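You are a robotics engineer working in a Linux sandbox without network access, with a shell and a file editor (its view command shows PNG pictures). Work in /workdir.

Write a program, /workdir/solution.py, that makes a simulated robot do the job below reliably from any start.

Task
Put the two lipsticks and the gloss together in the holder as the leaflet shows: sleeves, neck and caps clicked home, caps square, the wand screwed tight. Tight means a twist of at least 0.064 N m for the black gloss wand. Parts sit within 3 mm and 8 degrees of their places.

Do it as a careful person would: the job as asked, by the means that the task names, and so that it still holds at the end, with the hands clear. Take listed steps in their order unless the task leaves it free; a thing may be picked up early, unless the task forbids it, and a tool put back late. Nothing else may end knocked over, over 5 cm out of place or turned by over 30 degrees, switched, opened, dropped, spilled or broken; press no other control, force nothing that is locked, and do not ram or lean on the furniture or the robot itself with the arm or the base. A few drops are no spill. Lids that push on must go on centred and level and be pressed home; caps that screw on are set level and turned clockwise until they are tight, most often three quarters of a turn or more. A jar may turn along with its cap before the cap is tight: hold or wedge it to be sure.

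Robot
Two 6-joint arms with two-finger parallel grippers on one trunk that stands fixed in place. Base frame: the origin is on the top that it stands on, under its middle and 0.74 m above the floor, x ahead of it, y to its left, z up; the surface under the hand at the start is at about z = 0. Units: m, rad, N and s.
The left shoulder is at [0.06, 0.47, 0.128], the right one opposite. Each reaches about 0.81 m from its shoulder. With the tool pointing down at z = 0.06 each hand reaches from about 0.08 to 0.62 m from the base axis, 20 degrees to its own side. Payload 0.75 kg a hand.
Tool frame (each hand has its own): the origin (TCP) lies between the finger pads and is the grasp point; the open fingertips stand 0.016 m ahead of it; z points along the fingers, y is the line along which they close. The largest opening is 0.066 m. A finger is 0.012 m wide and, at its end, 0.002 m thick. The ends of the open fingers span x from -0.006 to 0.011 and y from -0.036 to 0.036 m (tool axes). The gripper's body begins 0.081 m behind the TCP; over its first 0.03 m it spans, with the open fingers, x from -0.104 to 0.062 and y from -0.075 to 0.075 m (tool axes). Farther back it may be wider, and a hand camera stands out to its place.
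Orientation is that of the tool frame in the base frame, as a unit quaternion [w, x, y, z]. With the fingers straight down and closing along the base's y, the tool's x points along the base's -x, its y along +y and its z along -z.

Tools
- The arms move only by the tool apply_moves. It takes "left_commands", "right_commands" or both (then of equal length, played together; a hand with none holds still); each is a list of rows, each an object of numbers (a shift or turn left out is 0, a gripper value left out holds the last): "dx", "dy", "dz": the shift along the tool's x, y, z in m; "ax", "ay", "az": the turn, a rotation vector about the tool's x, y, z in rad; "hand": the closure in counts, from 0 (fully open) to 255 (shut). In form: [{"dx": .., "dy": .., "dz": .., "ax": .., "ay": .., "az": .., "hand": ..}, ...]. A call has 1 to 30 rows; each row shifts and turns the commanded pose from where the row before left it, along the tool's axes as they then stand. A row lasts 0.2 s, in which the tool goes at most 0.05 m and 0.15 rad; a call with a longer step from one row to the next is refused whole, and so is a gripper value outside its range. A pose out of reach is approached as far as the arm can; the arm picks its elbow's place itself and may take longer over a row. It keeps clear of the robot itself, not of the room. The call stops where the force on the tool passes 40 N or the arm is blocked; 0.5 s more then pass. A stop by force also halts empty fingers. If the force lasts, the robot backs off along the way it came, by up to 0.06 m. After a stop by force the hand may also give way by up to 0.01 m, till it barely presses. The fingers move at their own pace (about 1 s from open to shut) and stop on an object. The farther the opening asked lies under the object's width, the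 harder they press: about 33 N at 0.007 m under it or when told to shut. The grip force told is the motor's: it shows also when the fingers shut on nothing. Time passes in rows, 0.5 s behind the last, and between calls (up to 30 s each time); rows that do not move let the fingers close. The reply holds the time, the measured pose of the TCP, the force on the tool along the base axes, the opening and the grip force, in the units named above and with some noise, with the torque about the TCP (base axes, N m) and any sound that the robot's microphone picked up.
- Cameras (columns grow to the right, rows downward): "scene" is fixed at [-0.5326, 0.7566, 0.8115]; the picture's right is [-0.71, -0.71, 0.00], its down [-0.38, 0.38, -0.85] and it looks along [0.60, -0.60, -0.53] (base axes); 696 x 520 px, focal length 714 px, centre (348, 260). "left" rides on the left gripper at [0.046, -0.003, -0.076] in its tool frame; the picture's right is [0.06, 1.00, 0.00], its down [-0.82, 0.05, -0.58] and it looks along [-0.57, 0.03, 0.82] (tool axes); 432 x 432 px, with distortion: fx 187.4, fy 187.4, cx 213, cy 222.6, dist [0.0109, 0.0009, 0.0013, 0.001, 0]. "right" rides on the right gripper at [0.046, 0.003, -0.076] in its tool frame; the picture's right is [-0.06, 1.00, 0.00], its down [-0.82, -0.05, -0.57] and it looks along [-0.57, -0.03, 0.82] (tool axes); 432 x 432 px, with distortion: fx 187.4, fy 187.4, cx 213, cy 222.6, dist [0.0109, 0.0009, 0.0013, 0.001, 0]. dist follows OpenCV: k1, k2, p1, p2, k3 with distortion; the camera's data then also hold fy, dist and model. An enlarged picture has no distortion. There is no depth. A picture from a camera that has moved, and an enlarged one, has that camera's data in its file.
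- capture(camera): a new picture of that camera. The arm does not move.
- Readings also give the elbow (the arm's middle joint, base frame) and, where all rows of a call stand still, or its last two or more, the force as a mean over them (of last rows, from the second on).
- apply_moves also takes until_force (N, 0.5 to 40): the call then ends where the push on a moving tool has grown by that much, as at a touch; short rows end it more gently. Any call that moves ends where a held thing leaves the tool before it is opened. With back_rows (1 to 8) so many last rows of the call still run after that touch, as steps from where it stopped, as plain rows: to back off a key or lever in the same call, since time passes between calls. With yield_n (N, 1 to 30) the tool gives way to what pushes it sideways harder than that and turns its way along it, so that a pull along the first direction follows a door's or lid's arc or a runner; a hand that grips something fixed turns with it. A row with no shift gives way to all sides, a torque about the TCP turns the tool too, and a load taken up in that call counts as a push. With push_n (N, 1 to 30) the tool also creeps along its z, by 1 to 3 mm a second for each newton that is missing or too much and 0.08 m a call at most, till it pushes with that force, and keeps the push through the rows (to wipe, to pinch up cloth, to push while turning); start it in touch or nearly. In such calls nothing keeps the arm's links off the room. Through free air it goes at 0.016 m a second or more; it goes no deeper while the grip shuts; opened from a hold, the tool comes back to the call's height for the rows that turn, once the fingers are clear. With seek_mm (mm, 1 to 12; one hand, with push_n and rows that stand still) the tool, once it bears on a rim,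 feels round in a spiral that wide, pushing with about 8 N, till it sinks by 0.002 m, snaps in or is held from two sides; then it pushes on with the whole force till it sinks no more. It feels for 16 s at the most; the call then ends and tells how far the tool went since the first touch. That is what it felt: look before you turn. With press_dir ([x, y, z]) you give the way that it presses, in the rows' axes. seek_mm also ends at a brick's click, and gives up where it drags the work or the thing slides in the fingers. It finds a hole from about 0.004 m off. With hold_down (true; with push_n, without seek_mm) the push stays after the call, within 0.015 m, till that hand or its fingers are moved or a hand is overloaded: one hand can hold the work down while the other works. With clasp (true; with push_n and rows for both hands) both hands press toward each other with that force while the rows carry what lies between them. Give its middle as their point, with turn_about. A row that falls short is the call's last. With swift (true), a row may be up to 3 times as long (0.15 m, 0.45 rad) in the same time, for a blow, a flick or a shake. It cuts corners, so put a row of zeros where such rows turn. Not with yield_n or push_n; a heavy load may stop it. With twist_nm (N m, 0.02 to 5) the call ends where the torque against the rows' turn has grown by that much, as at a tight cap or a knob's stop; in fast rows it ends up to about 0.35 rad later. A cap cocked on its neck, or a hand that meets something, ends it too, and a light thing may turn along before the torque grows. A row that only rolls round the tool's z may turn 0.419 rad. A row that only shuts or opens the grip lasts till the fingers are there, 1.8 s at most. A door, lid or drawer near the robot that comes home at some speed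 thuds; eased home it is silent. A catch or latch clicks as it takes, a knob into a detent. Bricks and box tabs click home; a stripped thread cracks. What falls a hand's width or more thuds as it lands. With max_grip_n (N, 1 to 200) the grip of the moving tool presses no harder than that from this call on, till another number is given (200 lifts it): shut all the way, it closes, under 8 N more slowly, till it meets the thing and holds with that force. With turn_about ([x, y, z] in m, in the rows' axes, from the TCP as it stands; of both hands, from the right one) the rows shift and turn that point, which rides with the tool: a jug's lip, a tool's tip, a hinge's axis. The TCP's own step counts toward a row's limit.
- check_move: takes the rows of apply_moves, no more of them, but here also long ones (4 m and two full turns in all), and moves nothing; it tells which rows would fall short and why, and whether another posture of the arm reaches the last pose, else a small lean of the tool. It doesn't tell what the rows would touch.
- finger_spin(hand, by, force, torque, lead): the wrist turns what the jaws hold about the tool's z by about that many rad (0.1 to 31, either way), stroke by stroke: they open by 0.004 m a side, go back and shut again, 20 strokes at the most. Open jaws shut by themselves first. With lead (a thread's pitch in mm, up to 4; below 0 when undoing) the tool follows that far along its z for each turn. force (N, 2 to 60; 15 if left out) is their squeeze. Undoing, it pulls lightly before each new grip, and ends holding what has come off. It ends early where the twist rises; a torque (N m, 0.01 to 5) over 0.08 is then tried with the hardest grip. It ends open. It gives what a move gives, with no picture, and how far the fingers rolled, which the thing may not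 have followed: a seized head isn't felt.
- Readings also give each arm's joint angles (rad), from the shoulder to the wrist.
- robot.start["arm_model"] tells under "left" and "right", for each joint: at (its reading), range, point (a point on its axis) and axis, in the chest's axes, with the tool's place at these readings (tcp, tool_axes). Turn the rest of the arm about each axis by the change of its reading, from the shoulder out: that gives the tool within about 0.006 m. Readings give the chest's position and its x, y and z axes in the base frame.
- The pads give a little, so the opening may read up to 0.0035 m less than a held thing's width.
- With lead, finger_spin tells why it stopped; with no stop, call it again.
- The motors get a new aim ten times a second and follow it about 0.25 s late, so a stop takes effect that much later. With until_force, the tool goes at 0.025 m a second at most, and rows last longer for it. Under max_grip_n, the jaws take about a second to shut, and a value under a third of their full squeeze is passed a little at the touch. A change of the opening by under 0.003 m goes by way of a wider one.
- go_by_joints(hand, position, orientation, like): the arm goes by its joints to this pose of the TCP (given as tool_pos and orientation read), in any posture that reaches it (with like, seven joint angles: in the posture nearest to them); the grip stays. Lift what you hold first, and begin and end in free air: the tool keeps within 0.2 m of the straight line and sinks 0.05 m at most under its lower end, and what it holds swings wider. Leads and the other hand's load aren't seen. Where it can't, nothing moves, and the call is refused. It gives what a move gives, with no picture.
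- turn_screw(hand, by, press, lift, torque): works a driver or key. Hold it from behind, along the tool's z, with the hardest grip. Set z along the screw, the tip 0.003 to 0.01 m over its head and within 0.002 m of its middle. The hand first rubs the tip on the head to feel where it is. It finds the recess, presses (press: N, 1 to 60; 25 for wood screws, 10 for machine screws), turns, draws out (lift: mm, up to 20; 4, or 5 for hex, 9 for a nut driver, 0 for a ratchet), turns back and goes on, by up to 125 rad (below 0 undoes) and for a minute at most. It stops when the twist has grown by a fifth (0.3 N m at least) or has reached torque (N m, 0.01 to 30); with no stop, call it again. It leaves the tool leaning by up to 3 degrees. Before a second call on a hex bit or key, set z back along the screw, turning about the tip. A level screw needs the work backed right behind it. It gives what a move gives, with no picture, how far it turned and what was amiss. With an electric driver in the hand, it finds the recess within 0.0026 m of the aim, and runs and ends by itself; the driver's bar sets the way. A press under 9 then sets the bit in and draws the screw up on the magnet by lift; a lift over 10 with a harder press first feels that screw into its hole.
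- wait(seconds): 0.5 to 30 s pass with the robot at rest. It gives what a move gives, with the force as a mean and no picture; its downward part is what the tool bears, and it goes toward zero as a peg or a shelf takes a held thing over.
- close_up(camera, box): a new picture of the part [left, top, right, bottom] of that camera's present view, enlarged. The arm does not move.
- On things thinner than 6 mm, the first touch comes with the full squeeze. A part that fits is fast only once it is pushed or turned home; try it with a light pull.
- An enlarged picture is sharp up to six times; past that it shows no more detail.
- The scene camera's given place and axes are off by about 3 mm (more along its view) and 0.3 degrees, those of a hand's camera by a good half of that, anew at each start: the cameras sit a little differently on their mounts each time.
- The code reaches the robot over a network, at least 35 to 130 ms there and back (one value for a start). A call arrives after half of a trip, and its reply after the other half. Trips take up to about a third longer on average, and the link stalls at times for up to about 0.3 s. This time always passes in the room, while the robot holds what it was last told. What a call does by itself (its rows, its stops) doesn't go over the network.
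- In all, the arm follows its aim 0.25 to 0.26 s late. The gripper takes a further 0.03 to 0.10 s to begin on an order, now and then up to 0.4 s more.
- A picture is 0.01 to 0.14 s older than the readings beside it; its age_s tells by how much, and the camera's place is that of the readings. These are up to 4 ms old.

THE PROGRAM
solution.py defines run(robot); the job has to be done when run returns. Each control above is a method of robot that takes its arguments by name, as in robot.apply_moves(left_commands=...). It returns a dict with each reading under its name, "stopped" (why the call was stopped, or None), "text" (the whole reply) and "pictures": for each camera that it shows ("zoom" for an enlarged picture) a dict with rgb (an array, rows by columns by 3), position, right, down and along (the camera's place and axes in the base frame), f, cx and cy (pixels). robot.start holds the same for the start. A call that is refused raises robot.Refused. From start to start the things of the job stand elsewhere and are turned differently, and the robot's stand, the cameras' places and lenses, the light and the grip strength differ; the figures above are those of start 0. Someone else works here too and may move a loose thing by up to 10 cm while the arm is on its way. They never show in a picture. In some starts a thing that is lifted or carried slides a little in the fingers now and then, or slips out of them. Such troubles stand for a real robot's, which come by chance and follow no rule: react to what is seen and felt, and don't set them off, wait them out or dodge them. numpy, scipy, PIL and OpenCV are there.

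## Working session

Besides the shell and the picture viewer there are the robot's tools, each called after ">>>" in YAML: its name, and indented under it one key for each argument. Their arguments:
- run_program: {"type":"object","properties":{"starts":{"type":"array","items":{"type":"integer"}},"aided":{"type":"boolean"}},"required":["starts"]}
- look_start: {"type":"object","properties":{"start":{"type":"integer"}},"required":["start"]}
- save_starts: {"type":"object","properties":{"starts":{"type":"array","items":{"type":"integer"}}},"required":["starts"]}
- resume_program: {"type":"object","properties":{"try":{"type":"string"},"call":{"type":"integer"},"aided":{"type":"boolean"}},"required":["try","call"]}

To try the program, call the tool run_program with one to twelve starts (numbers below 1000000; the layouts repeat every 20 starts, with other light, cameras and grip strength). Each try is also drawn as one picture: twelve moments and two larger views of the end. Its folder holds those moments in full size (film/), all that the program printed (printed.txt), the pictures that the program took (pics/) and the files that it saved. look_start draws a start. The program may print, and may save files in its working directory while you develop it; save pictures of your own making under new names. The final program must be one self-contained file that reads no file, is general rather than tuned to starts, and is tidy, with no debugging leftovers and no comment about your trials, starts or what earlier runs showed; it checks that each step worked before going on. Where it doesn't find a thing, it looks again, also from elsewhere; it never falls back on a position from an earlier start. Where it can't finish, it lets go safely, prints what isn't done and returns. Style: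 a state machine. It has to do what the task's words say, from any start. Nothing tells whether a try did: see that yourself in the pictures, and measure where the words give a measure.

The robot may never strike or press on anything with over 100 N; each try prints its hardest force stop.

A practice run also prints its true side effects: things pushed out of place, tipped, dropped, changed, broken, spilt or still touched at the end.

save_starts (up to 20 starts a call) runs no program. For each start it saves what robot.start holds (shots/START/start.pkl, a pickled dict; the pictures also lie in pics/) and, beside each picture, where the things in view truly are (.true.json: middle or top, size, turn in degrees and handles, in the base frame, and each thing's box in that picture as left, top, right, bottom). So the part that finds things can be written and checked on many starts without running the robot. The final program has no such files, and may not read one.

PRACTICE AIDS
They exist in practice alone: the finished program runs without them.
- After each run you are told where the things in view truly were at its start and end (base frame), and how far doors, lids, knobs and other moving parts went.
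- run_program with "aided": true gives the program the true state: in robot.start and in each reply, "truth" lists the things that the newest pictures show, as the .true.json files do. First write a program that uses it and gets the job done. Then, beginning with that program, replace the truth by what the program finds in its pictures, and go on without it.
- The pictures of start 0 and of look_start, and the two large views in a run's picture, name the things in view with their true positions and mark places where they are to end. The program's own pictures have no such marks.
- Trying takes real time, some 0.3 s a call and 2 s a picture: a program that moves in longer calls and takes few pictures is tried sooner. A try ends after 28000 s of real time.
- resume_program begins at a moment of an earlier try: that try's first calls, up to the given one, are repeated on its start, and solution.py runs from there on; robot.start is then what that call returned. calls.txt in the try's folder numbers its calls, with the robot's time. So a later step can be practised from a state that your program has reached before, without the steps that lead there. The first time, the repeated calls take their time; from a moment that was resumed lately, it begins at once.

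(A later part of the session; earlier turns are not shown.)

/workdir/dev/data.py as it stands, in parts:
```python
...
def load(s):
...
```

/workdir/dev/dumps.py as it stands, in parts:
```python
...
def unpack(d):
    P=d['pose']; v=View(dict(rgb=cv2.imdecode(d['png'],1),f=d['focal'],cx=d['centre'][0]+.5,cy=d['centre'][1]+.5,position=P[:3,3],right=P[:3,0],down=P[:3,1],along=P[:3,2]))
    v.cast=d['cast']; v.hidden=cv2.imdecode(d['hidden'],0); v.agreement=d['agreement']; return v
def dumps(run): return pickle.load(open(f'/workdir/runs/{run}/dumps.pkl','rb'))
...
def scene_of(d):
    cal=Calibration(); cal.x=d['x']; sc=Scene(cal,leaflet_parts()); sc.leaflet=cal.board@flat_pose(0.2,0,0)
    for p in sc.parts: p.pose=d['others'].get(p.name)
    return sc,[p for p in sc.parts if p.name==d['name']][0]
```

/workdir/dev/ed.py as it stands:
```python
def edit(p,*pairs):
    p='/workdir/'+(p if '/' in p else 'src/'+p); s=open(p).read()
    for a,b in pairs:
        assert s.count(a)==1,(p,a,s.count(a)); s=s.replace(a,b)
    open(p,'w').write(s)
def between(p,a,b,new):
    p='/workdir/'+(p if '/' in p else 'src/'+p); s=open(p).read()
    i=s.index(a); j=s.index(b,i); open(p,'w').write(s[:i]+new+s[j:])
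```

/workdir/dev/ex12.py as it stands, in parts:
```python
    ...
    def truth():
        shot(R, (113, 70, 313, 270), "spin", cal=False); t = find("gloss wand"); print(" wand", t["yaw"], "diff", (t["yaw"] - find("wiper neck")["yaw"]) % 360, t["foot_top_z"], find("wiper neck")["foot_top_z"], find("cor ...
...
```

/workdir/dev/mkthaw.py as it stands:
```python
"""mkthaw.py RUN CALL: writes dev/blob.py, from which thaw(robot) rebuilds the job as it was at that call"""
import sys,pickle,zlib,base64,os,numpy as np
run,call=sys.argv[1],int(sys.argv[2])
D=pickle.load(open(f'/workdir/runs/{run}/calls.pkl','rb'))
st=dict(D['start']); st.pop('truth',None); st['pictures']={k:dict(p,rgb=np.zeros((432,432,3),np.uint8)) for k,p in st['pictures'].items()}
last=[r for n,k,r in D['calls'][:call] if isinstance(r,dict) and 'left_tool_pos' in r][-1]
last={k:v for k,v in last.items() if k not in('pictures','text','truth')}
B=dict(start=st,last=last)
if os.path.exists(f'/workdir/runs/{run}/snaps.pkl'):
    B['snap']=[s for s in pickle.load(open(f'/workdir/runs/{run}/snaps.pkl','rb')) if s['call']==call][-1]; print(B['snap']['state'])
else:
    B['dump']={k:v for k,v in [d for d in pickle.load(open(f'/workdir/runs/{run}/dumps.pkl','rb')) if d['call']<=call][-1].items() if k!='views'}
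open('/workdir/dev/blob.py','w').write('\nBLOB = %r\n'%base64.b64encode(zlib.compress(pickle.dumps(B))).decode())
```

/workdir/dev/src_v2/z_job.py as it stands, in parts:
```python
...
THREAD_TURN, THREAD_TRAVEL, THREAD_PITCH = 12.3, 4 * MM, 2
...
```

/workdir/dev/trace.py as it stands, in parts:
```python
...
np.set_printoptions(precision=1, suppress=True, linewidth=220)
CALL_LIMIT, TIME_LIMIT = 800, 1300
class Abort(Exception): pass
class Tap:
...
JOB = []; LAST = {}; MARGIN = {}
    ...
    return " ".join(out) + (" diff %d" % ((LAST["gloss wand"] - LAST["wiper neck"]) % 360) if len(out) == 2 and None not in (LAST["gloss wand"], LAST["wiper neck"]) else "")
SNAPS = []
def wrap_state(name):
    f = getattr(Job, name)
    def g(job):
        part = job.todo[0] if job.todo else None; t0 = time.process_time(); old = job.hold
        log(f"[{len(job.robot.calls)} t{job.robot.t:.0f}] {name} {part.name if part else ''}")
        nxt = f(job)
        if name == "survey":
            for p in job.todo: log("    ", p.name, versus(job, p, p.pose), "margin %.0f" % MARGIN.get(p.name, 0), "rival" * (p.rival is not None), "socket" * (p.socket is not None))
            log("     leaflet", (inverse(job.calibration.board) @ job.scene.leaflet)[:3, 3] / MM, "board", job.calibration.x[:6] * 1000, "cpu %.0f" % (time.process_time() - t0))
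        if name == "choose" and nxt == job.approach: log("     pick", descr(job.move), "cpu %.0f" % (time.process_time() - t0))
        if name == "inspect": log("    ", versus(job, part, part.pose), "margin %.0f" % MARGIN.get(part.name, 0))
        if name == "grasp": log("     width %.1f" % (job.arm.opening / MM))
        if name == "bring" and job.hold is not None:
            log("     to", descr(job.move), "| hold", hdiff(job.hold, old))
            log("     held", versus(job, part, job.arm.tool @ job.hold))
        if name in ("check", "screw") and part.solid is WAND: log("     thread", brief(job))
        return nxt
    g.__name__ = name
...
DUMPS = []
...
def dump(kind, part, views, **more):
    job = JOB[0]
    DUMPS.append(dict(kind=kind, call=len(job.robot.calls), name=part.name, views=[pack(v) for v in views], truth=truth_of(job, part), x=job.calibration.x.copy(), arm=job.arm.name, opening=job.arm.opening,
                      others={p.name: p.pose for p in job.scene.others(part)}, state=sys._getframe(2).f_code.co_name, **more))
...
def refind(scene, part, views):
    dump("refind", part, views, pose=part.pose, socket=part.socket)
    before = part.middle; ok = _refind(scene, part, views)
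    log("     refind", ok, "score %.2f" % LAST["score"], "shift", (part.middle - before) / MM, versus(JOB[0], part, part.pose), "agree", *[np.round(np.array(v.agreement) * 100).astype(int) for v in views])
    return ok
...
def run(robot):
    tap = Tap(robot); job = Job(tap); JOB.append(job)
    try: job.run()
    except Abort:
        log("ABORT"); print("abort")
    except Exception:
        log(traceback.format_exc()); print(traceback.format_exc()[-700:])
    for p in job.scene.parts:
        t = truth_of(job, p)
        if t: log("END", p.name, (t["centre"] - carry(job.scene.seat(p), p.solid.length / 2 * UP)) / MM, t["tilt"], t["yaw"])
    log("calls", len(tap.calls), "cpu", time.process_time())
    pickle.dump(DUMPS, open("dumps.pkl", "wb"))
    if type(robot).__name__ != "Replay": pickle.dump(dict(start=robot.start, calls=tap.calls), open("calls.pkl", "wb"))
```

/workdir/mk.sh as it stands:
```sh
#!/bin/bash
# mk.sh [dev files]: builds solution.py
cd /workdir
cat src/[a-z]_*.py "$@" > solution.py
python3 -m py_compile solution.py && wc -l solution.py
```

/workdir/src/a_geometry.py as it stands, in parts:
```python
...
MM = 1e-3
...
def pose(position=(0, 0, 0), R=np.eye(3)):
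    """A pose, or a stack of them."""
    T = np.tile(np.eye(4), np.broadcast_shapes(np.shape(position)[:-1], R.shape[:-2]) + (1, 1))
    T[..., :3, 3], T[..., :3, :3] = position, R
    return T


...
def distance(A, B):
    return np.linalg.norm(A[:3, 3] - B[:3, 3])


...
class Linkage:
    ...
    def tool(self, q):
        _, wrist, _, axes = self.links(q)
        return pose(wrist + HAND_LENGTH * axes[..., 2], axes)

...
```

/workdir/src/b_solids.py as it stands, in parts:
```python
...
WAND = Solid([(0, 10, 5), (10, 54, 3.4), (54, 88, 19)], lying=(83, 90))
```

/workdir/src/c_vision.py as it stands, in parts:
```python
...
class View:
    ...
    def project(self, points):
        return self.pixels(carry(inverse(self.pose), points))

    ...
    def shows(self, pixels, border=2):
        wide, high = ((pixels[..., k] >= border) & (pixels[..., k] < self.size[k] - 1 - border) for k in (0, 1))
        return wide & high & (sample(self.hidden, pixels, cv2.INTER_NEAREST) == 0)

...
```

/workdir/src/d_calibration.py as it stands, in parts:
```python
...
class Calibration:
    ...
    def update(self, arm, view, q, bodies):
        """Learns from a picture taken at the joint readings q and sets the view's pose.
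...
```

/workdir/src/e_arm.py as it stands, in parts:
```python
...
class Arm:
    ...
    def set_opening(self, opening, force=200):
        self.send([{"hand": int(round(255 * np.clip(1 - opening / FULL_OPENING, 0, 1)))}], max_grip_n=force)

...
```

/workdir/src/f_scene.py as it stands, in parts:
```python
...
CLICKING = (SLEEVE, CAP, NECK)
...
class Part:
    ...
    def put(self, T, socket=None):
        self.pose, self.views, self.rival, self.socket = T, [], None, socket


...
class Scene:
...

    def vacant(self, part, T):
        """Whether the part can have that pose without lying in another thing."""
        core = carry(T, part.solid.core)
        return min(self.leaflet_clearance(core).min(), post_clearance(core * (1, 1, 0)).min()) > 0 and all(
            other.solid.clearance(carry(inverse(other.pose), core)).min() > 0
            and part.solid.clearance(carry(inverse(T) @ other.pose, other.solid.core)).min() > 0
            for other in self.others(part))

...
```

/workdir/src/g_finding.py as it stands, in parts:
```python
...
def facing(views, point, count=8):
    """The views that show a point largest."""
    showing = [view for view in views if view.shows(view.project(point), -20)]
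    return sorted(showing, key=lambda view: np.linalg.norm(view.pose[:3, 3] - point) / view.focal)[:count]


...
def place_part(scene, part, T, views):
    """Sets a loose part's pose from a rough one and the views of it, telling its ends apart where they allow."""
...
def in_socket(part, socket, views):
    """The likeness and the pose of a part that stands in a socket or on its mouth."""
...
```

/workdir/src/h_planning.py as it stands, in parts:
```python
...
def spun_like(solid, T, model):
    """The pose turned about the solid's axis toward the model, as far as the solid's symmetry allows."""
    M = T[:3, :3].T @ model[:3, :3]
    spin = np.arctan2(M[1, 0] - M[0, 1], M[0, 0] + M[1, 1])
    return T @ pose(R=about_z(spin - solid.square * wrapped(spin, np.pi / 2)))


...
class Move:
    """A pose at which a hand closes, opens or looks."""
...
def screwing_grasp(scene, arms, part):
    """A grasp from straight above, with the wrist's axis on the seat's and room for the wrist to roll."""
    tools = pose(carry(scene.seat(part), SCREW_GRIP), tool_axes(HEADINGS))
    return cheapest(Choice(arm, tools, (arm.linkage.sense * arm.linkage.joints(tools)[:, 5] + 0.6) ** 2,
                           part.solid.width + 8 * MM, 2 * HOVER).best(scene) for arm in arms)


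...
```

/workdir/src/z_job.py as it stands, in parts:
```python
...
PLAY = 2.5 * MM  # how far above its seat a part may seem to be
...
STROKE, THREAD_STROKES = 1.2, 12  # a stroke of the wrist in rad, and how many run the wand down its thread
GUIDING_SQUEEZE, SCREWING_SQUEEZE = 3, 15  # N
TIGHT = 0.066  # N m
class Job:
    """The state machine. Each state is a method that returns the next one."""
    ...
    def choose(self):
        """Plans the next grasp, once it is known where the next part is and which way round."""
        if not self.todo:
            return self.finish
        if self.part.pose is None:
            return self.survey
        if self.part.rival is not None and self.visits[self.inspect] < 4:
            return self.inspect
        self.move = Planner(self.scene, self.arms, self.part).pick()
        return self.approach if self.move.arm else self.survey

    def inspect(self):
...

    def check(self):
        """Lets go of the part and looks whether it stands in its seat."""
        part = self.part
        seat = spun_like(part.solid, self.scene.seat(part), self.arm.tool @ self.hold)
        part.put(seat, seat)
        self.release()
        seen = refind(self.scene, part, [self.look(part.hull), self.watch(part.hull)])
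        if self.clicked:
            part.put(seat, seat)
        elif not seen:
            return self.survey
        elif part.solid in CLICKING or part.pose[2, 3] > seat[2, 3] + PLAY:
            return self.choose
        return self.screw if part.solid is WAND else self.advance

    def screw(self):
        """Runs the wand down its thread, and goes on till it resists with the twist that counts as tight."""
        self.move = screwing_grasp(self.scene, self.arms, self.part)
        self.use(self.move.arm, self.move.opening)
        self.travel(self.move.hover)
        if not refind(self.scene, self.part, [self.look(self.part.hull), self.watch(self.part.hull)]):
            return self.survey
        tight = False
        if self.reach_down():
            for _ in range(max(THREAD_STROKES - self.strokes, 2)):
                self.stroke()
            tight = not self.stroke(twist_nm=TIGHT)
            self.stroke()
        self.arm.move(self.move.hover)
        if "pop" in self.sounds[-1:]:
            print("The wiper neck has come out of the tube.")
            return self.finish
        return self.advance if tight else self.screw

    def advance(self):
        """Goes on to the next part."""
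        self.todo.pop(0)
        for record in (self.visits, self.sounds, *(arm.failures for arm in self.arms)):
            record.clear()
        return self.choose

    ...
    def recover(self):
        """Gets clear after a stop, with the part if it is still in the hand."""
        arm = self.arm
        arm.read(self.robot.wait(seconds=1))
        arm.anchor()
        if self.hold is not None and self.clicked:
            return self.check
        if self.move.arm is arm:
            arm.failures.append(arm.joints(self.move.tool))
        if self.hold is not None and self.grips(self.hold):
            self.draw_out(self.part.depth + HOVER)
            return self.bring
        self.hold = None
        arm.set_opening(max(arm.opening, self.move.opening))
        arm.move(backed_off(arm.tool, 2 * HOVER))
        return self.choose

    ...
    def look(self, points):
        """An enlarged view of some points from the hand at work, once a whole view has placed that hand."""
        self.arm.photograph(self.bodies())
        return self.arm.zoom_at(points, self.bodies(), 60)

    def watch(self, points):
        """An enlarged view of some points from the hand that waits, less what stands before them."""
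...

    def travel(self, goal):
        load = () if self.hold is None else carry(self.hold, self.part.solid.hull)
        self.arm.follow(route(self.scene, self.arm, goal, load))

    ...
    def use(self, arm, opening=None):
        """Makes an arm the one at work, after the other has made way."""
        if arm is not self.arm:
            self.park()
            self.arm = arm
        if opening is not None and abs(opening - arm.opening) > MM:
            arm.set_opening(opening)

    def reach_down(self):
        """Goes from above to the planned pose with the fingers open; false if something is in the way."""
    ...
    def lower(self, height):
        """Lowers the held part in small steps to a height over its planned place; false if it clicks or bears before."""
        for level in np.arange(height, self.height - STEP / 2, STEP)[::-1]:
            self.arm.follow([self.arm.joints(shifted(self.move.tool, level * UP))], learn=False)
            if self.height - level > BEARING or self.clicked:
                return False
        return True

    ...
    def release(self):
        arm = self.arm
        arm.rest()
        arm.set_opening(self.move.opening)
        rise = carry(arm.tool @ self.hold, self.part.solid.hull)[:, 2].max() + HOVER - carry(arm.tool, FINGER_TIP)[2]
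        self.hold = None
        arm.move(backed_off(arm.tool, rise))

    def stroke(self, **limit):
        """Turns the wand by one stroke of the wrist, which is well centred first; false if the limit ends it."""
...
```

>>> run_program:
  starts: [242,248,249,250]
  aided: true

```text
start 242: the program ran to its end; ended at 1252 s after 801 calls; force stops 0; side effects: none; picture: runs/036_start242/film.png
truly, at the start (base frame, m): garnet lipstick case middle [0.372, 0.2, 0.02], turned 31.0 degrees; garnet lipstick bullet middle [0.37, -0.122, 0.026], turned 139.0 degrees; petal lipstick case middle [0.127, -0.021, 0.012], turned -28.0 degrees; petal lipstick bullet middle [0.153, 0.103, 0.018], turned -139.0 degrees; coral gloss tube middle [0.438, -0.183, 0.033], turned -152.0 degrees; gold twist sleeve middle [0.386, 0.028, 0.032], turned 132.0 degrees; garnet lipstick cap middle [0.353, 0.107, 0.034], turned 89.0 degrees; silver twist sleeve middle [0.161, 0.231, 0.024], turned -112.0 degrees; petal lipstick cap middle [0.32, 0.252, 0.034], turned 81.0 degrees; white wiper neck middle [0.173, -0.062, 0.011], turned -179.0 degrees; black gloss wand middle [0.38, -0.225, 0.06], turned 90.0 degrees; steel lipstick holder middle [0.29, -0.01, 0.019], turned -90.0 degrees; green work board middle [0.3, -0.01, 0.035], turned -90.0 degrees; lip set leaflet middle [0.565, -0.01, 0.133], turned -90.0 degrees; white wash cloth middle [0.255, -0.442, 0.019]
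truly, at the end (base frame, m): garnet lipstick case middle [0.372, 0.2, 0.02], turned 31.0 degrees; garnet lipstick bullet middle [0.37, -0.122, 0.026], turned 139.0 degrees; petal lipstick case middle [0.127, -0.021, 0.012], turned -28.0 degrees; petal lipstick bullet middle [0.153, 0.103, 0.018], turned -139.0 degrees; coral gloss tube middle [0.216, 0.012, 0.018], turned 139.0 degrees; gold twist sleeve middle [0.386, 0.028, 0.032], turned 132.0 degrees; garnet lipstick cap middle [0.353, 0.107, 0.034], turned 89.0 degrees; silver twist sleeve middle [0.161, 0.231, 0.024], turned -112.0 degrees; petal lipstick cap middle [0.32, 0.252, 0.034], turned 81.0 degrees; white wiper neck middle [0.192, -0.015, 0.018], turned 139.0 degrees; black gloss wand middle [0.196, -0.012, 0.018], turned 139.0 degrees; steel lipstick holder middle [0.29, -0.01, 0.019], turned -90.0 degrees; green work board middle [0.3, -0.01, 0.035], turned -90.0 degrees; lip set leaflet middle [0.565, -0.01, 0.133], turned -90.0 degrees
force 6 off (0, 0) w 18.0 [-0.1  0.5  1.7] [] est 0.1 wand [-0.3 -0.   0. ] t0 y64.0 neck [-0.3 -0.   0. ] t0 y115.0 diff 309
force 6 off (2.5, 0) w 18.4 [-0.8  1.   6.6] [] est 52.2 wand [-62.3  -3.8 -51. ] t109 y-125.0 neck [-66.3  -3.7 -58. ] t109 y123.0 diff 112
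Interrupted: a pose is out of reach
Interrupted: stopped in row 3 (right hand): the held thing left the tool; the commanded pose is now the measured one
abort

start 248: the program ran to its end; ended at 1104 s after 801 calls; force stops 0; side effects: gloss wand is still touched; picture: runs/036_start248/film.png
truly, at the start (base frame, m): garnet lipstick case middle [0.26, 0.247, 0.02], turned 140.0 degrees; garnet lipstick bullet middle [0.481, -0.023, 0.018], turned 65.0 degrees; petal lipstick case middle [0.399, 0.196, 0.02], turned -55.0 degrees; petal lipstick bullet middle [0.439, -0.297, 0.018], turned 10.0 degrees; coral gloss tube middle [0.272, 0.08, 0.041], turned 8.0 degrees; gold twist sleeve middle [0.219, 0.133, 0.024], turned 55.0 degrees; garnet lipstick cap middle [0.422, 0.056, 0.034], turned -90.0 degrees; silver twist sleeve middle [0.177, -0.028, 0.024], turned 155.0 degrees; petal lipstick cap middle [0.312, 0.179, 0.034], turned 136.0 degrees; white wiper neck middle [0.303, -0.242, 0.019], turned 173.0 degrees; black gloss wand middle [0.43, -0.225, 0.06], turned 90.0 degrees; steel lipstick holder middle [0.34, -0.01, 0.019], turned -90.0 degrees; green work board middle [0.35, -0.01, 0.035], turned -90.0 degrees; lip set leaflet middle [0.614, -0.032, 0.133], turned -91.0 degrees; white wash cloth middle [0.305, -0.442, 0.019]
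truly, at the end (base frame, m): garnet lipstick case middle [0.26, 0.247, 0.02], turned 140.0 degrees; garnet lipstick bullet middle [0.481, -0.023, 0.018], turned 65.0 degrees; petal lipstick case middle [0.399, 0.196, 0.02], turned -55.0 degrees; petal lipstick bullet middle [0.439, -0.297, 0.018], turned 10.0 degrees; coral gloss tube middle [0.339, -0.066, 0.126], turned 65.0 degrees; gold twist sleeve middle [0.219, 0.133, 0.024], turned 55.0 degrees; garnet lipstick cap middle [0.422, 0.056, 0.034], turned -90.0 degrees; silver twist sleeve middle [0.177, -0.028, 0.024], turned 155.0 degrees; petal lipstick cap middle [0.312, 0.179, 0.034], turned 136.0 degrees; white wiper neck middle [0.339, -0.067, 0.162], turned 147.0 degrees; black gloss wand middle [0.339, -0.067, 0.157], turned 27.0 degrees; steel lipstick holder middle [0.34, -0.01, 0.019], turned -90.0 degrees; green work board middle [0.35, -0.01, 0.035], turned -90.0 degrees; white wash cloth middle [0.305, -0.442, 0.019]; lip set leaflet middle [0.614, -0.032, 0.133], turned -91.0 degrees
force 3 off (0, 0) w 18.7 [0.3 1.1 1. ] [] est 0.1 wand [-0.2 -0.   0. ] t0 y64.0 neck [-0.2 -0.   0. ] t0 y171.0 diff 253
force 3 off (2.5, 0) w 18.5 [-1.4  1.7  6. ] [] est 11.8 wand [-2.2  1.  12. ] t0 y15.0 neck [-2.2  1.  12. ] t0 y121.0 diff 254
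force 3 off (0, 2.5) w 18.2 [0.6 3.6 4.6] [] est 59.3 wand [ -0.7 -55.  -44. ] t95 y3.0 neck [ -0.7 -60.  -50. ] t95 y-32.0 diff 35
force 3 off (-4, 0) w 19.1 [2.1 0.7 3. ] [] est 52.5 wand [-71.1  10.6 -54. ] t104 y30.0 neck [-75.1  13.6 -61. ] t104 y-127.0 diff 157
force 3 off (0, -4) w 19.0 [1.7 2.4 7.1] [] est 49.4 wand [ -1.7 -54.  -45. ] t96 y4.0 neck [ -1.7 -59.  -50. ] t96 y-34.0 diff 38
force 3 off (4, 4) w 18.3 [-1.6  6.1  6.8] [] est 51.2 wand [-62.2   5.5 -51. ] t108 y-64.0 neck [-67.2   4.5 -58. ] t108 y-153.0 diff 89
force 3 off (0, 0) w 18.5 [-0.2  1.6  4.7] [] est 50.6 wand [-61.   23.5 -51. ] t109 y-92.0 neck [-65.   25.5 -58. ] t109 y-159.0 diff 67
abort

start 249: the program ran to its end; ended at 1035 s after 774 calls; force stops 0; side effects: none; picture: runs/036_start249/film.png
truly, at the start (base frame, m): garnet lipstick case middle [0.188, 0.07, 0.02], turned -36.0 degrees; garnet lipstick bullet middle [0.444, 0.023, 0.018], turned 106.0 degrees; petal lipstick case middle [0.383, -0.012, 0.02], turned -32.0 degrees; petal lipstick bullet middle [0.381, -0.084, 0.026], turned 132.0 degrees; coral gloss tube middle [0.365, -0.273, 0.041], turned 158.0 degrees; gold twist sleeve middle [0.416, 0.268, 0.024], turned 42.0 degrees; garnet lipstick cap middle [0.396, 0.107, 0.034], turned -46.0 degrees; silver twist sleeve middle [0.407, 0.048, 0.032], turned -87.0 degrees; petal lipstick cap middle [0.191, 0.121, 0.034], turned 122.0 degrees; white wiper neck middle [0.436, -0.017, 0.011], turned -164.0 degrees; black gloss wand middle [0.38, -0.225, 0.06], turned 90.0 degrees; steel lipstick holder middle [0.29, -0.01, 0.019], turned -90.0 degrees; green work board middle [0.3, -0.01, 0.035], turned -90.0 degrees; lip set leaflet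 middle [0.565, -0.01, 0.133], turned -90.0 degrees; white wash cloth middle [0.255, -0.442, 0.019]
truly, at the end (base frame, m): garnet lipstick case middle [0.188, 0.07, 0.02], turned -36.0 degrees; garnet lipstick bullet middle [0.444, 0.023, 0.018], turned 106.0 degrees; petal lipstick case middle [0.383, -0.012, 0.02], turned -32.0 degrees; petal lipstick bullet middle [0.381, -0.084, 0.026], turned 132.0 degrees; coral gloss tube middle [0.279, -0.061, 0.063], turned 81.0 degrees; gold twist sleeve middle [0.416, 0.268, 0.024], turned 42.0 degrees; garnet lipstick cap middle [0.396, 0.107, 0.034], turned -46.0 degrees; silver twist sleeve middle [0.407, 0.048, 0.032], turned -87.0 degrees; petal lipstick cap middle [0.191, 0.121, 0.034], turned 122.0 degrees; black gloss wand middle [0.279, -0.061, 0.094], turned 51.0 degrees; steel lipstick holder middle [0.29, -0.01, 0.019], turned -90.0 degrees; green work board middle [0.3, -0.01, 0.035], turned -90.0 degrees; white wash cloth middle [0.255, -0.442, 0.019]
force 6 off (0, 0) w 18.0 [-0.7 -0.2  1.1] [] est 0.4 wand [-0.2 -0.1  0. ] t0 y60.0 neck [-0.2 -0.1  0. ] t0 y-156.0 diff 216
force 6 off (2.5, 0) w 17.9 [-1.6  3.  11.2] [] est 63.4 wand [-27.  -61.2 -45. ] t94 y-46.0 neck [-30.9 -64.2 -51. ] t94 y143.0 diff 171
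force 6 off (0, 2.5) w 18.4 [-1.6 -3.3  1.6] [] est 53.1 wand [-85.3  13.5 -64. ] t90 y-2.0 neck [-85.3   8.5 -69. ] t90 y178.0 diff 180
force 6 off (-4, 0) w 18.6 [-0.8  2.4  9.1] [] est 51.0 wand [-85.3   6.5 -64. ] t90 y25.0 neck [-87.3  10.5 -69. ] t90 y-155.0 diff 180
force 6 off (0, -4) w 18.7 [-0.3  7.6  9.1] [] est 52.9 wand [ -2.  -56.1 -45. ] t96 y-180.0 neck [ -2.  -61.1 -50. ] t96 y11.0 diff 169
force 6 off (4, 4) w 18.2 [-6.5  6.2  7.2] [] est 53.1 wand [-11.3   6.8  12. ] t0 y51.0 neck [-11.3   6.8  12. ] t0 y-165.0 diff 216
^^^^^^^^^^^^^^^^^^^^^^^^^^^^^^^^^^^^^^^^^^^^^^^^^^^^^^^^^^^^^^^^^^^^^^^^^^^
                        lambda x: [inverse(view.pose) @ place(x) for view in views],
                        ^^^^^^^^^^^^^^^^^^^^^^^^^^^^^^^^^^^^^^^^^^^^^^^^^^^^^^^^^^^^
                        step, about_zero(*doubts), (5, 4, 3), noise=1.5)
                        ^^^^^^^^^^^^^^^^^^^^^^^^^^^^^^^^^^^^^^^^^^^^^^^^
  File "solution.py", line 597, in adjust
    miss = misses(x)
  File "solution.py", line 595, in misses
    return np.concatenate([m.misses(T) for m, T in zip(matches, place(y))])
           ~~~~~~~~~~~~~~^^^^^^^^^^^^^^^^^^^^^^^^^^^^^^^^^^^^^^^^^^^^^^^^^^
ValueError: need at least one array to concatenate

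start 250: the program ran to its end; ended at 1184 s after 801 calls; force stops 0; side effects: none; picture: runs/036_start250/film.png
truly, at the start (base frame, m): garnet lipstick case middle [0.472, 0.279, 0.012], turned -175.0 degrees; garnet lipstick bullet middle [0.482, -0.048, 0.018], turned 113.0 degrees; petal lipstick case middle [0.339, 0.302, 0.012], turned 52.0 degrees; petal lipstick bullet middle [0.192, -0.186, 0.018], turned -33.0 degrees; coral gloss tube middle [0.486, -0.253, 0.033], turned 106.0 degrees; gold twist sleeve middle [0.415, -0.038, 0.032], turned 28.0 degrees; garnet lipstick cap middle [0.261, -0.075, 0.034], turned 99.0 degrees; silver twist sleeve middle [0.482, 0.181, 0.024], turned 74.0 degrees; petal lipstick cap middle [0.214, 0.219, 0.026], turned -69.0 degrees; white wiper neck middle [0.491, -0.146, 0.011], turned -144.0 degrees; black gloss wand middle [0.43, -0.225, 0.06], turned 90.0 degrees; steel lipstick holder middle [0.34, -0.01, 0.019], turned -90.0 degrees; green work board middle [0.35, -0.01, 0.035], turned -90.0 degrees; lip set leaflet middle [0.615, -0.01, 0.133], turned -90.0 degrees; white wash cloth middle [0.305, -0.442, 0.019]
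truly, at the end (base frame, m): garnet lipstick case middle [0.472, 0.279, 0.012], turned -175.0 degrees; garnet lipstick bullet middle [0.482, -0.048, 0.018], turned 113.0 degrees; petal lipstick case middle [0.339, 0.302, 0.012], turned 52.0 degrees; petal lipstick bullet middle [0.192, -0.186, 0.018], turned -33.0 degrees; coral gloss tube middle [0.36, -0.038, 0.04], turned 30.0 degrees; gold twist sleeve middle [0.415, -0.038, 0.032], turned 28.0 degrees; garnet lipstick cap middle [0.261, -0.074, 0.034], turned 101.0 degrees; silver twist sleeve middle [0.482, 0.181, 0.024], turned 74.0 degrees; petal lipstick cap middle [0.214, 0.219, 0.026], turned -69.0 degrees; white wiper neck middle [0.38, -0.009, 0.04], turned 145.0 degrees; black gloss wand middle [0.377, -0.013, 0.04], turned 145.0 degrees; steel lipstick holder middle [0.34, -0.01, 0.019], turned -90.0 degrees; green work board middle [0.35, -0.01, 0.035], turned -90.0 degrees; white wash cloth middle [0.305, -0.442, 0.019]; lip set leaflet middle [0.615, -0.01, 0.133], turned -90.0 degrees
force 3 off (0, 0) w 18.4 [0.1 1.5 1.3] [] est 0.1 wand [-0.2 -0.1  0. ] t0 y62.0 neck [-0.2 -0.1  0. ] t0 y78.0 diff 344
force 3 off (2.5, 0) w 18.7 [-0.3  1.6  5.5] [] est 59.8 wand [-63.2 -24.  -53. ] t106 y139.0 neck [-66.2 -28.  -60. ] t106 y135.0 diff 4
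force 3 off (0, 2.5) w 18.6 [ 1.6 -3.   4.2] [] est 50.6 wand [ 36.8  54.9 -42. ] t90 y145.0 neck [ 39.8  58.9 -47. ] t90 y145.0 diff 0
abort
```

```bash
cd /workdir/dev && grep -n -B3 -A14 "Traceback" ../runs/036_start249/trace.txt | grep -i "File\|^[0-9]*-\[" | head; python3 - <<'EOF'
from ed import *
edit('dev/trace.py',
('''        nxt = f(job)
''','''        SNAPS.append(snapshot(job, name))
        nxt = f(job)
'''),
('''SNAPS = []
''','''SNAPS = []
def snapshot(job, state):
    cal, m = job.calibration, job.move
    return dict(call=len(job.robot.calls), state=state, x=cal.x.copy(), P=cal.covariance.copy(), greens={k: [np.median(g, 0)] * 50 if g else [] for k, g in cal.greens.items()},
                leaflet=job.scene.leaflet, clutter=job.scene.clutter, parts={p.name: (p.pose, p.rival, p.socket) for p in job.scene.parts}, todo=[p.name for p in job.todo],
                arms={a.name: (a.q.copy(), a.aim.copy(), a.trim.copy(), a.opening, list(a.failures)) for a in job.arms}, arm=job.arm.name,
                move=(m.cost, m.arm and m.arm.name, None if m.tool is None else m.tool.copy(), m.opening, m.rise), sounds=list(job.sounds), board=job.robot.truth.get("green work board"),
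                plain={k: v for k, v in vars(job).items() if v is None or isinstance(v, (int, float, np.ndarray))}, visits={k.__name__: v for k, v in job.visits.items()})
def restore(job, S):
    cal = job.calibration; cal.x, cal.covariance, cal.greens = S["x"], S["P"], S["greens"]; job.scene.leaflet, job.scene.clutter = S["leaflet"], (S["clutter"][0], S["clutter"][1].astype(float))
    for p in job.scene.parts: p.pose, p.rival, p.socket = S["parts"][p.name]
    job.todo = [p for p in job.scene.parts if p.name in S["todo"]]; arms = {a.name: a for a in job.arms}
    for a in job.arms: a.q, a.aim, a.trim, a.opening, a.failures = S["arms"][a.name]
    job.arm = arms[S["arm"]]; job.move = Move(S["move"][0], arms.get(S["move"][1]), *S["move"][2:]); job.sounds[:] = S["sounds"]; vars(job).update(S["plain"])
    if S["board"]: job.robot.truth["green work board"] = S["board"]
    return getattr(job, S["state"])
BLOB = None
'''),
('''    tap = Tap(robot); job = Job(tap); JOB.append(job)
''','''    tap = Tap(robot)
    if BLOB:
        import base64, zlib
        B = pickle.loads(zlib.decompress(base64.b64decode(BLOB))); tap.start = B["start"]
    job = Job(tap); JOB.append(job)
    if BLOB: job.orient = lambda: restore(job, B["snap"])
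'''),
('''    pickle.dump(DUMPS, open("dumps.pkl", "wb"))
''','''    pickle.dump(DUMPS, open("dumps.pkl", "wb")); pickle.dump(SNAPS, open("snaps.pkl", "wb"))
'''),
("CALL_LIMIT, TIME_LIMIT = 800, 1300","CALL_LIMIT, TIME_LIMIT = 900, 1400"))
open('mkthaw.py','w').write('''"""mkthaw.py RUN CALL [STATE]: writes dev/blob.py; build with ./mk.sh dev/trace.py dev/blob.py and resume at that call"""
import sys,pickle,zlib,base64,os,numpy as np
run,call=sys.argv[1],int(sys.argv[2])
D=pickle.load(open(f'/workdir/runs/{run}/calls.pkl','rb'))
st=dict(D['start']); st.pop('truth',None); st['pictures']={k:dict(p,rgb=np.zeros((432,432,3),np.uint8)) for k,p in st['pictures'].items()}
S=[s for s in pickle.load(open(f'/workdir/runs/{run}/snaps.pkl','rb')) if s['call']==call and s['state'] in (sys.argv[3:] or [s['state']])][0]; print(S['state'],S['todo'][0])
S['clutter']=S['clutter'][0],S['clutter'][1].clip(-0.05,0.05).astype(np.float16)
open('/workdir/dev/blob.py','w').write('\\nBLOB = %r\\n'%base64.b64encode(zlib.compress(pickle.dumps(dict(start=st,snap=S)))).decode())
''')
EOF
sed -n '/Traceback/,$p' ../runs/036_start249/trace.txt | grep -A1 File | grep -v "^--" | cut -c1-150; for s in 242 248 249 250; do awk '/insert gloss wand/{c++} c==1' ../runs/036_start$s/trace.txt | sed -n 1,24p | cut -c1-100 | grep -v "level [2345]"; grep "held" ../runs/036_start$s/trace.txt | head -3;  done
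```

```text
526-  File "solution.py", line 2182, in run
529-  File "solution.py", line 1692, in run
531-  File "solution.py", line 2111, in g
533-  File "solution.py", line 1738, in survey
536-  File "solution.py", line 1348, in locate
539-  File "solution.py", line 1194, in place_part
  File "solution.py", line 2182, in run
    try: job.run()
  File "solution.py", line 1692, in run
    state = state()
  File "solution.py", line 2111, in g
    nxt = f(job)
  File "solution.py", line 1738, in survey
    search.locate(lost)
  File "solution.py", line 1348, in locate
    place_part(self.scene, part, T, facing(self.views, carry(T, part.solid.middle), 6))
  File "solution.py", line 1194, in place_part
    options, scores = ways_round(scene, part, T, views)
  File "solution.py", line 2138, in ways_round
    o, sc = _ways(scene, part, T, views); b = sc.argmax(); same = o[:, :3, 2] @ T[:3, 2] >= 0.7
  File "solution.py", line 1184, in ways_round
    options = np.array([fit(part.solid, option, views, doubts) for option in scene.rested(part.solid, reversals(part.solid, T))])
  File "solution.py", line 1140, in fit
    step, _, _ = adjust(lambda poses, reach: [Match(view, solid, P, reach) for view, P in zip(views, poses)],
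  File "solution.py", line 597, in adjust
    miss = misses(x)
  File "solution.py", line 595, in misses
    return np.concatenate([m.misses(T) for m, T in zip(matches, place(y))])
[134 t184] insert gloss wand
        move 2 [-0.4 -1.6 -1.3] [-0.5  0.3  0. ]
        settle 1 [-0.3 -0.7 -0.7] [-0.1  0.   0. ]
        settle 1 [-0.3 -0.3  0.7] [ 0.  -0.1 -0.4]
         level 61.5 [ 0.1  0.2 62. ] [0.7, 1.4, 5.0]
         level 19.0 [ 0.4  0.9 21. ] [0.8, 1.4, 4.7]
         level 14.5 [ 0.5  1.4 16.7] [1.0, 1.5, 4.0]
         level 10.0 [-0.3  0.7 11.7] [1.7, 2.1, 4.3]
         level 1.0 [-0.1  0.5  1.7] [1.4, 1.9, 4.5]
[153 t200] check gloss wand
        move 5 [0.7 0.5 0.8] [0.1 0.1 0.1]
     refind True score 0.65 shift [0.4 0.1 0.1] [287.5 -70.9  82.1] tilt 1 | true tilt 0 err [0.5 0.
     thread wand [-0.3 -0.   0. ] t0 y64.0 neck [-0.3 -0.   0. ] t0 y115.0 diff 309
[159 t203] choose gloss wand
     held [287.6 -74.3  75.6] tilt 1 | true tilt 1 err [0.6 0.5 1.6] yaw err -1 true 1.0
     held [288.5 -73.2 109.3] tilt 2 | true tilt 0 err [ 0.6 -0.1  0.3]
     held [286.4 -71.7 153.7] tilt 1 | true tilt 0 err [ 0.4 -0.7  0.7]
[136 t192] insert gloss wand
        move 2 [ 1.2 -0.2  1.4] [ 0.2 -0.  -0.1]
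        settle 1 [ 0.1 -0.3  1. ] [ 0.2 -0.   0.1]
        settle 1 [-0.3 -0.3 -1.1] [-0.2  0.2  0.1]
        settle 1 [0.5 0.  0.3] [-0.   0.1  0.1]
         level 61.5 [ 1.3  0.7 64.6] [10.3, 14.4, 4.5]
         level 19.0 [-0.3  0.  18.9] [0.6, 2.9, 5.1]
         level 14.5 [ 1.   0.7 15.2] [10.5, 15.4, 2.4]
         level 10.0 [0.7 0.7 9.9] [0.4, 1.0, 3.0]
         level 1.0 [0.3 1.1 1. ] [6.5, 7.9, 3.5]
[156 t210] check gloss wand
        move 5 [0.2 0.1 0.1] [-0.1  0.1 -0. ]
     refind True score 0.65 shift [ 0.4 -0.2  0.1] [341.5 -70.5  82.1] tilt 0 | true tilt 0 err [ 0.
     thread wand [-0.2 -0.   0. ] t0 y64.0 neck [-0.2 -0.   0. ] t0 y171.0 diff 253
     held [339.  -69.9  75.5] tilt 0 | true tilt 1 err [0.2 1.3 1.5] yaw err 0 true -1.0
     held [342.  -70.8 108.5] tilt 1 | true tilt 1 err [ 0.2 -0.4  0.5]
     held [339.7 -70.3 154.5] tilt 1 | true tilt 0 err [-0.1 -1.  -0.5]
[141 t189] insert gloss wand
        move 2 [ 0.  -1.2 -1.5] [-0.2  0.4 -0.1]
        settle 1 [ 1.1 -0.   0.5] [-0.1 -0.3  0. ]
        settle 1 [-0.3  1.5  1.4] [ 0.3 -0.   0. ]
        settle 1 [-0.1  0.1  0.7] [0.1 0.  0. ]
         level 61.5 [-0.4 -0.5 62.3] [2.1, 3.5, 3.5]
         level 19.0 [-0.5 -1.7 18.5] [4.0, 7.6, 3.1]
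         level 14.5 [-0.9 -1.3 11.9] [1.6, 2.6, 4.7]
         level 10.0 [0.1 0.4 8. ] [-0.5, -2.0, 2.5]
         level 1.0 [-0.7 -0.2  1.1] [3.9, 7.0, 3.0]
[161 t206] check gloss wand
        move 5 [ 0.5  0.2 -0.8] [-0.4  0.1 -0. ]
     refind True score 0.63 shift [ 0.4 -0.3  0.4] [287.7 -69.6  82.4] tilt 0 | true tilt 0 err [ 0.
     thread wand [-0.2 -0.1  0. ] t0 y60.0 neck [-0.2 -0.1  0. ] t0 y-156.0 diff 216
     held [288.2 -70.4  75.5] tilt 1 | true tilt 1 err [0.2 0.7 0.5] yaw err 0 true 0.0
     held [285.7 -70.9 103.5] tilt 1 | true tilt 0 err [0.8 0.4 1.5]
     held [285.  -69.1 154.7] tilt 0 | true tilt 0 err [-0.9  0.2  2.7] <<<
[134 t183] insert gloss wand
        move 2 [ 0.1 -0.6  2.1] [ 0.3 -0.   0. ]
        settle 1 [ 0.4 -0.  -1.9] [-0.1  0.1  0.1]
        settle 1 [-0.  -0.6 -1.7] [-0.3  0.2  0.1]
        settle 1 [0.3 0.5 0.1] [ 0.1 -0.   0.1]
         level 61.5 [ 0.3  1.6 62.8] [12.1, 16.8, 4.7]
         level 19.0 [-0.  -0.4 18.2] [1.5, 1.4, 2.8]
         level 14.5 [ 0.2 -0.4 13. ] [2.4, 3.7, 5.5]
         level 10.0 [0.8 0.1 8.3] [2.9, 3.1, 5.5]
         level 1.0 [0.1 1.5 1.3] [2.0, 3.3, 4.4]
[153 t200] check gloss wand
        move 5 [-0.3 -0.5 -1.7] [-0.2  0.1 -0. ]
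     refind True score 0.63 shift [0.3 0.1 0.1] [336.  -69.   82.1] tilt 0 | true tilt 0 err [0.6 0.
     thread wand [-0.2 -0.1  0. ] t0 y62.0 neck [-0.2 -0.1  0. ] t0 y78.0 diff 344
[159 t203] choose gloss wand
     held [333.4 -70.1  75.4] tilt 1 | true tilt 1 err [0.1 0.  1.4] yaw err 0 true 0.0
     held [335.6 -68.7 104.6] tilt 2 | true tilt 0 err [ 0.1 -0.6  0.6]
     held [333.6 -70.2 154.7] tilt 1 | true tilt 0 err [ 0.2 -0.  -1.3]
```

```bash
cd /workdir/dev && python3 - <<'EOF'
from ed import *
edit('g_finding.py',("view.shows(view.project(point), -20)]","view.shows(view.project(point), -20)] or views[:1]"))
edit('f_scene.py',('''    def vacant(self, part, T):''','''    def in_seat(self, part, T):
        """Whether the part, at that pose, is at least half way into its seat."""
        return distance(T, self.seat(part)) < part.depth / 2

    def vacant(self, part, T):'''))
between('z_job.py','    def check(self):','    def advance','''    def check(self):
        """Lets go of the part and looks whether it stands in its seat."""
        part = self.part
        seat = spun_like(part.solid, self.scene.seat(part), self.arm.tool @ self.hold)
        part.put(seat, seat)
        self.release()
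        seen = self.sees_seated()
        if self.clicked:
            part.put(seat, seat)
        elif not seen:
            return self.survey
        elif part.solid in CLICKING or part.pose[2, 3] > seat[2, 3] + PLAY:
            return self.choose
        return self.screw if part.solid is WAND else self.advance

    def screw(self):
        """Runs the wand down its thread, and goes on till it resists with the twist that counts as tight."""
        self.move = screwing_grasp(self.scene, self.arms, self.part)
        self.use(self.move.arm, self.move.opening)
        self.travel(self.move.hover)
        self.look(self.part.hull)
        if not self.reach_down():
            return self.withdraw
        for _ in range(max(THREAD_STROKES - self.strokes, 2)):
            self.stroke()
        resists = not self.stroke(twist_nm=TIGHT)
        self.stroke()
        self.arm.move(self.move.hover)
        if self.sounds[-1:] == ["pop"]:
            print("The wiper neck has come loose.")
            return self.finish
        if not self.sees_seated():
            return self.survey
        sunk = (self.part.socket - self.part.pose)[2, 3] > THREAD_TRAVEL / 2
        return self.advance if resists and sunk else self.screw

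''')
edit('z_job.py',
('''            return self.inspect
        self.move =''','''            return self.inspect
        if self.part.solid is WAND and self.scene.in_seat(self.part, self.part.pose):
            return self.screw
        self.move ='''),
("        if self.hold is not None and self.clicked:\n","        if self.hold is not None and self.scene.in_seat(self.part, arm.tool @ self.hold):\n"),
("GUIDING_SQUEEZE, SCREWING","THREAD_TRAVEL = 4 * MM\nGUIDING_SQUEEZE, SCREWING"),
('''    def travel(self, goal):''','''    def sees_seated(self):
        """Measures the part's pose in its seat with both hands' cameras; false if it is not there."""
        return refind(self.scene, self.part, [self.look(self.part.hull), self.watch(self.part.hull)])

    def travel(self, goal):'''))
EOF
cat > ex25.py <<'EOF'

# experiment: gloss only, wand fed in with a deliberate offset
_choose = Job.choose
def choose(job):
    job.todo[:] = [p for p in job.todo if p.pocket == -1]
    return _choose(job)
Job.choose = choose
_feed = Job.feed
def feed(job):
    y = [t for t in job.robot.start["truth"] if "garnet lipstick case" in t["name"]][0]["centre"][0]
    off = {0.372: (3.5, 0), 0.26: (0, 3.5), 0.188: (-3.5, 0), 0.472: (0, -3.5)}.get(round(y, 3), (0, 0))
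    job.arm.set_opening(0, GUIDING_SQUEEZE)
    job.move.tool = job.move.tool @ pose(np.r_[off, 0] * MM); job.lower(MM)
    print("off", off, "w %.1f" % (job.arm.opening / MM), (job.arm.tool @ job.hold - job.scene.seat(job.part))[:3, 3] / MM, job.sounds)
    return job.check
Job.feed = feed
EOF
. ./env.sh; python3 - <<'EOF'
from dumps import *
d=[d for d in dumps('035_start241') if d['kind']=='refind'][0]; v=unpack(d['views'][0]); sc,p=scene_of(d)
T=pose((2,2,0)); place_part(sc,p,T,facing([v],T[:3,3])); print(p.pose[:3,3]); print(in_socket(p,T,[v])[0])
EOF
cd .. && ./mk.sh dev/trace.py dev/ex25.py
```

```text
[2. 2. 0.]
0.0
2243 solution.py
```

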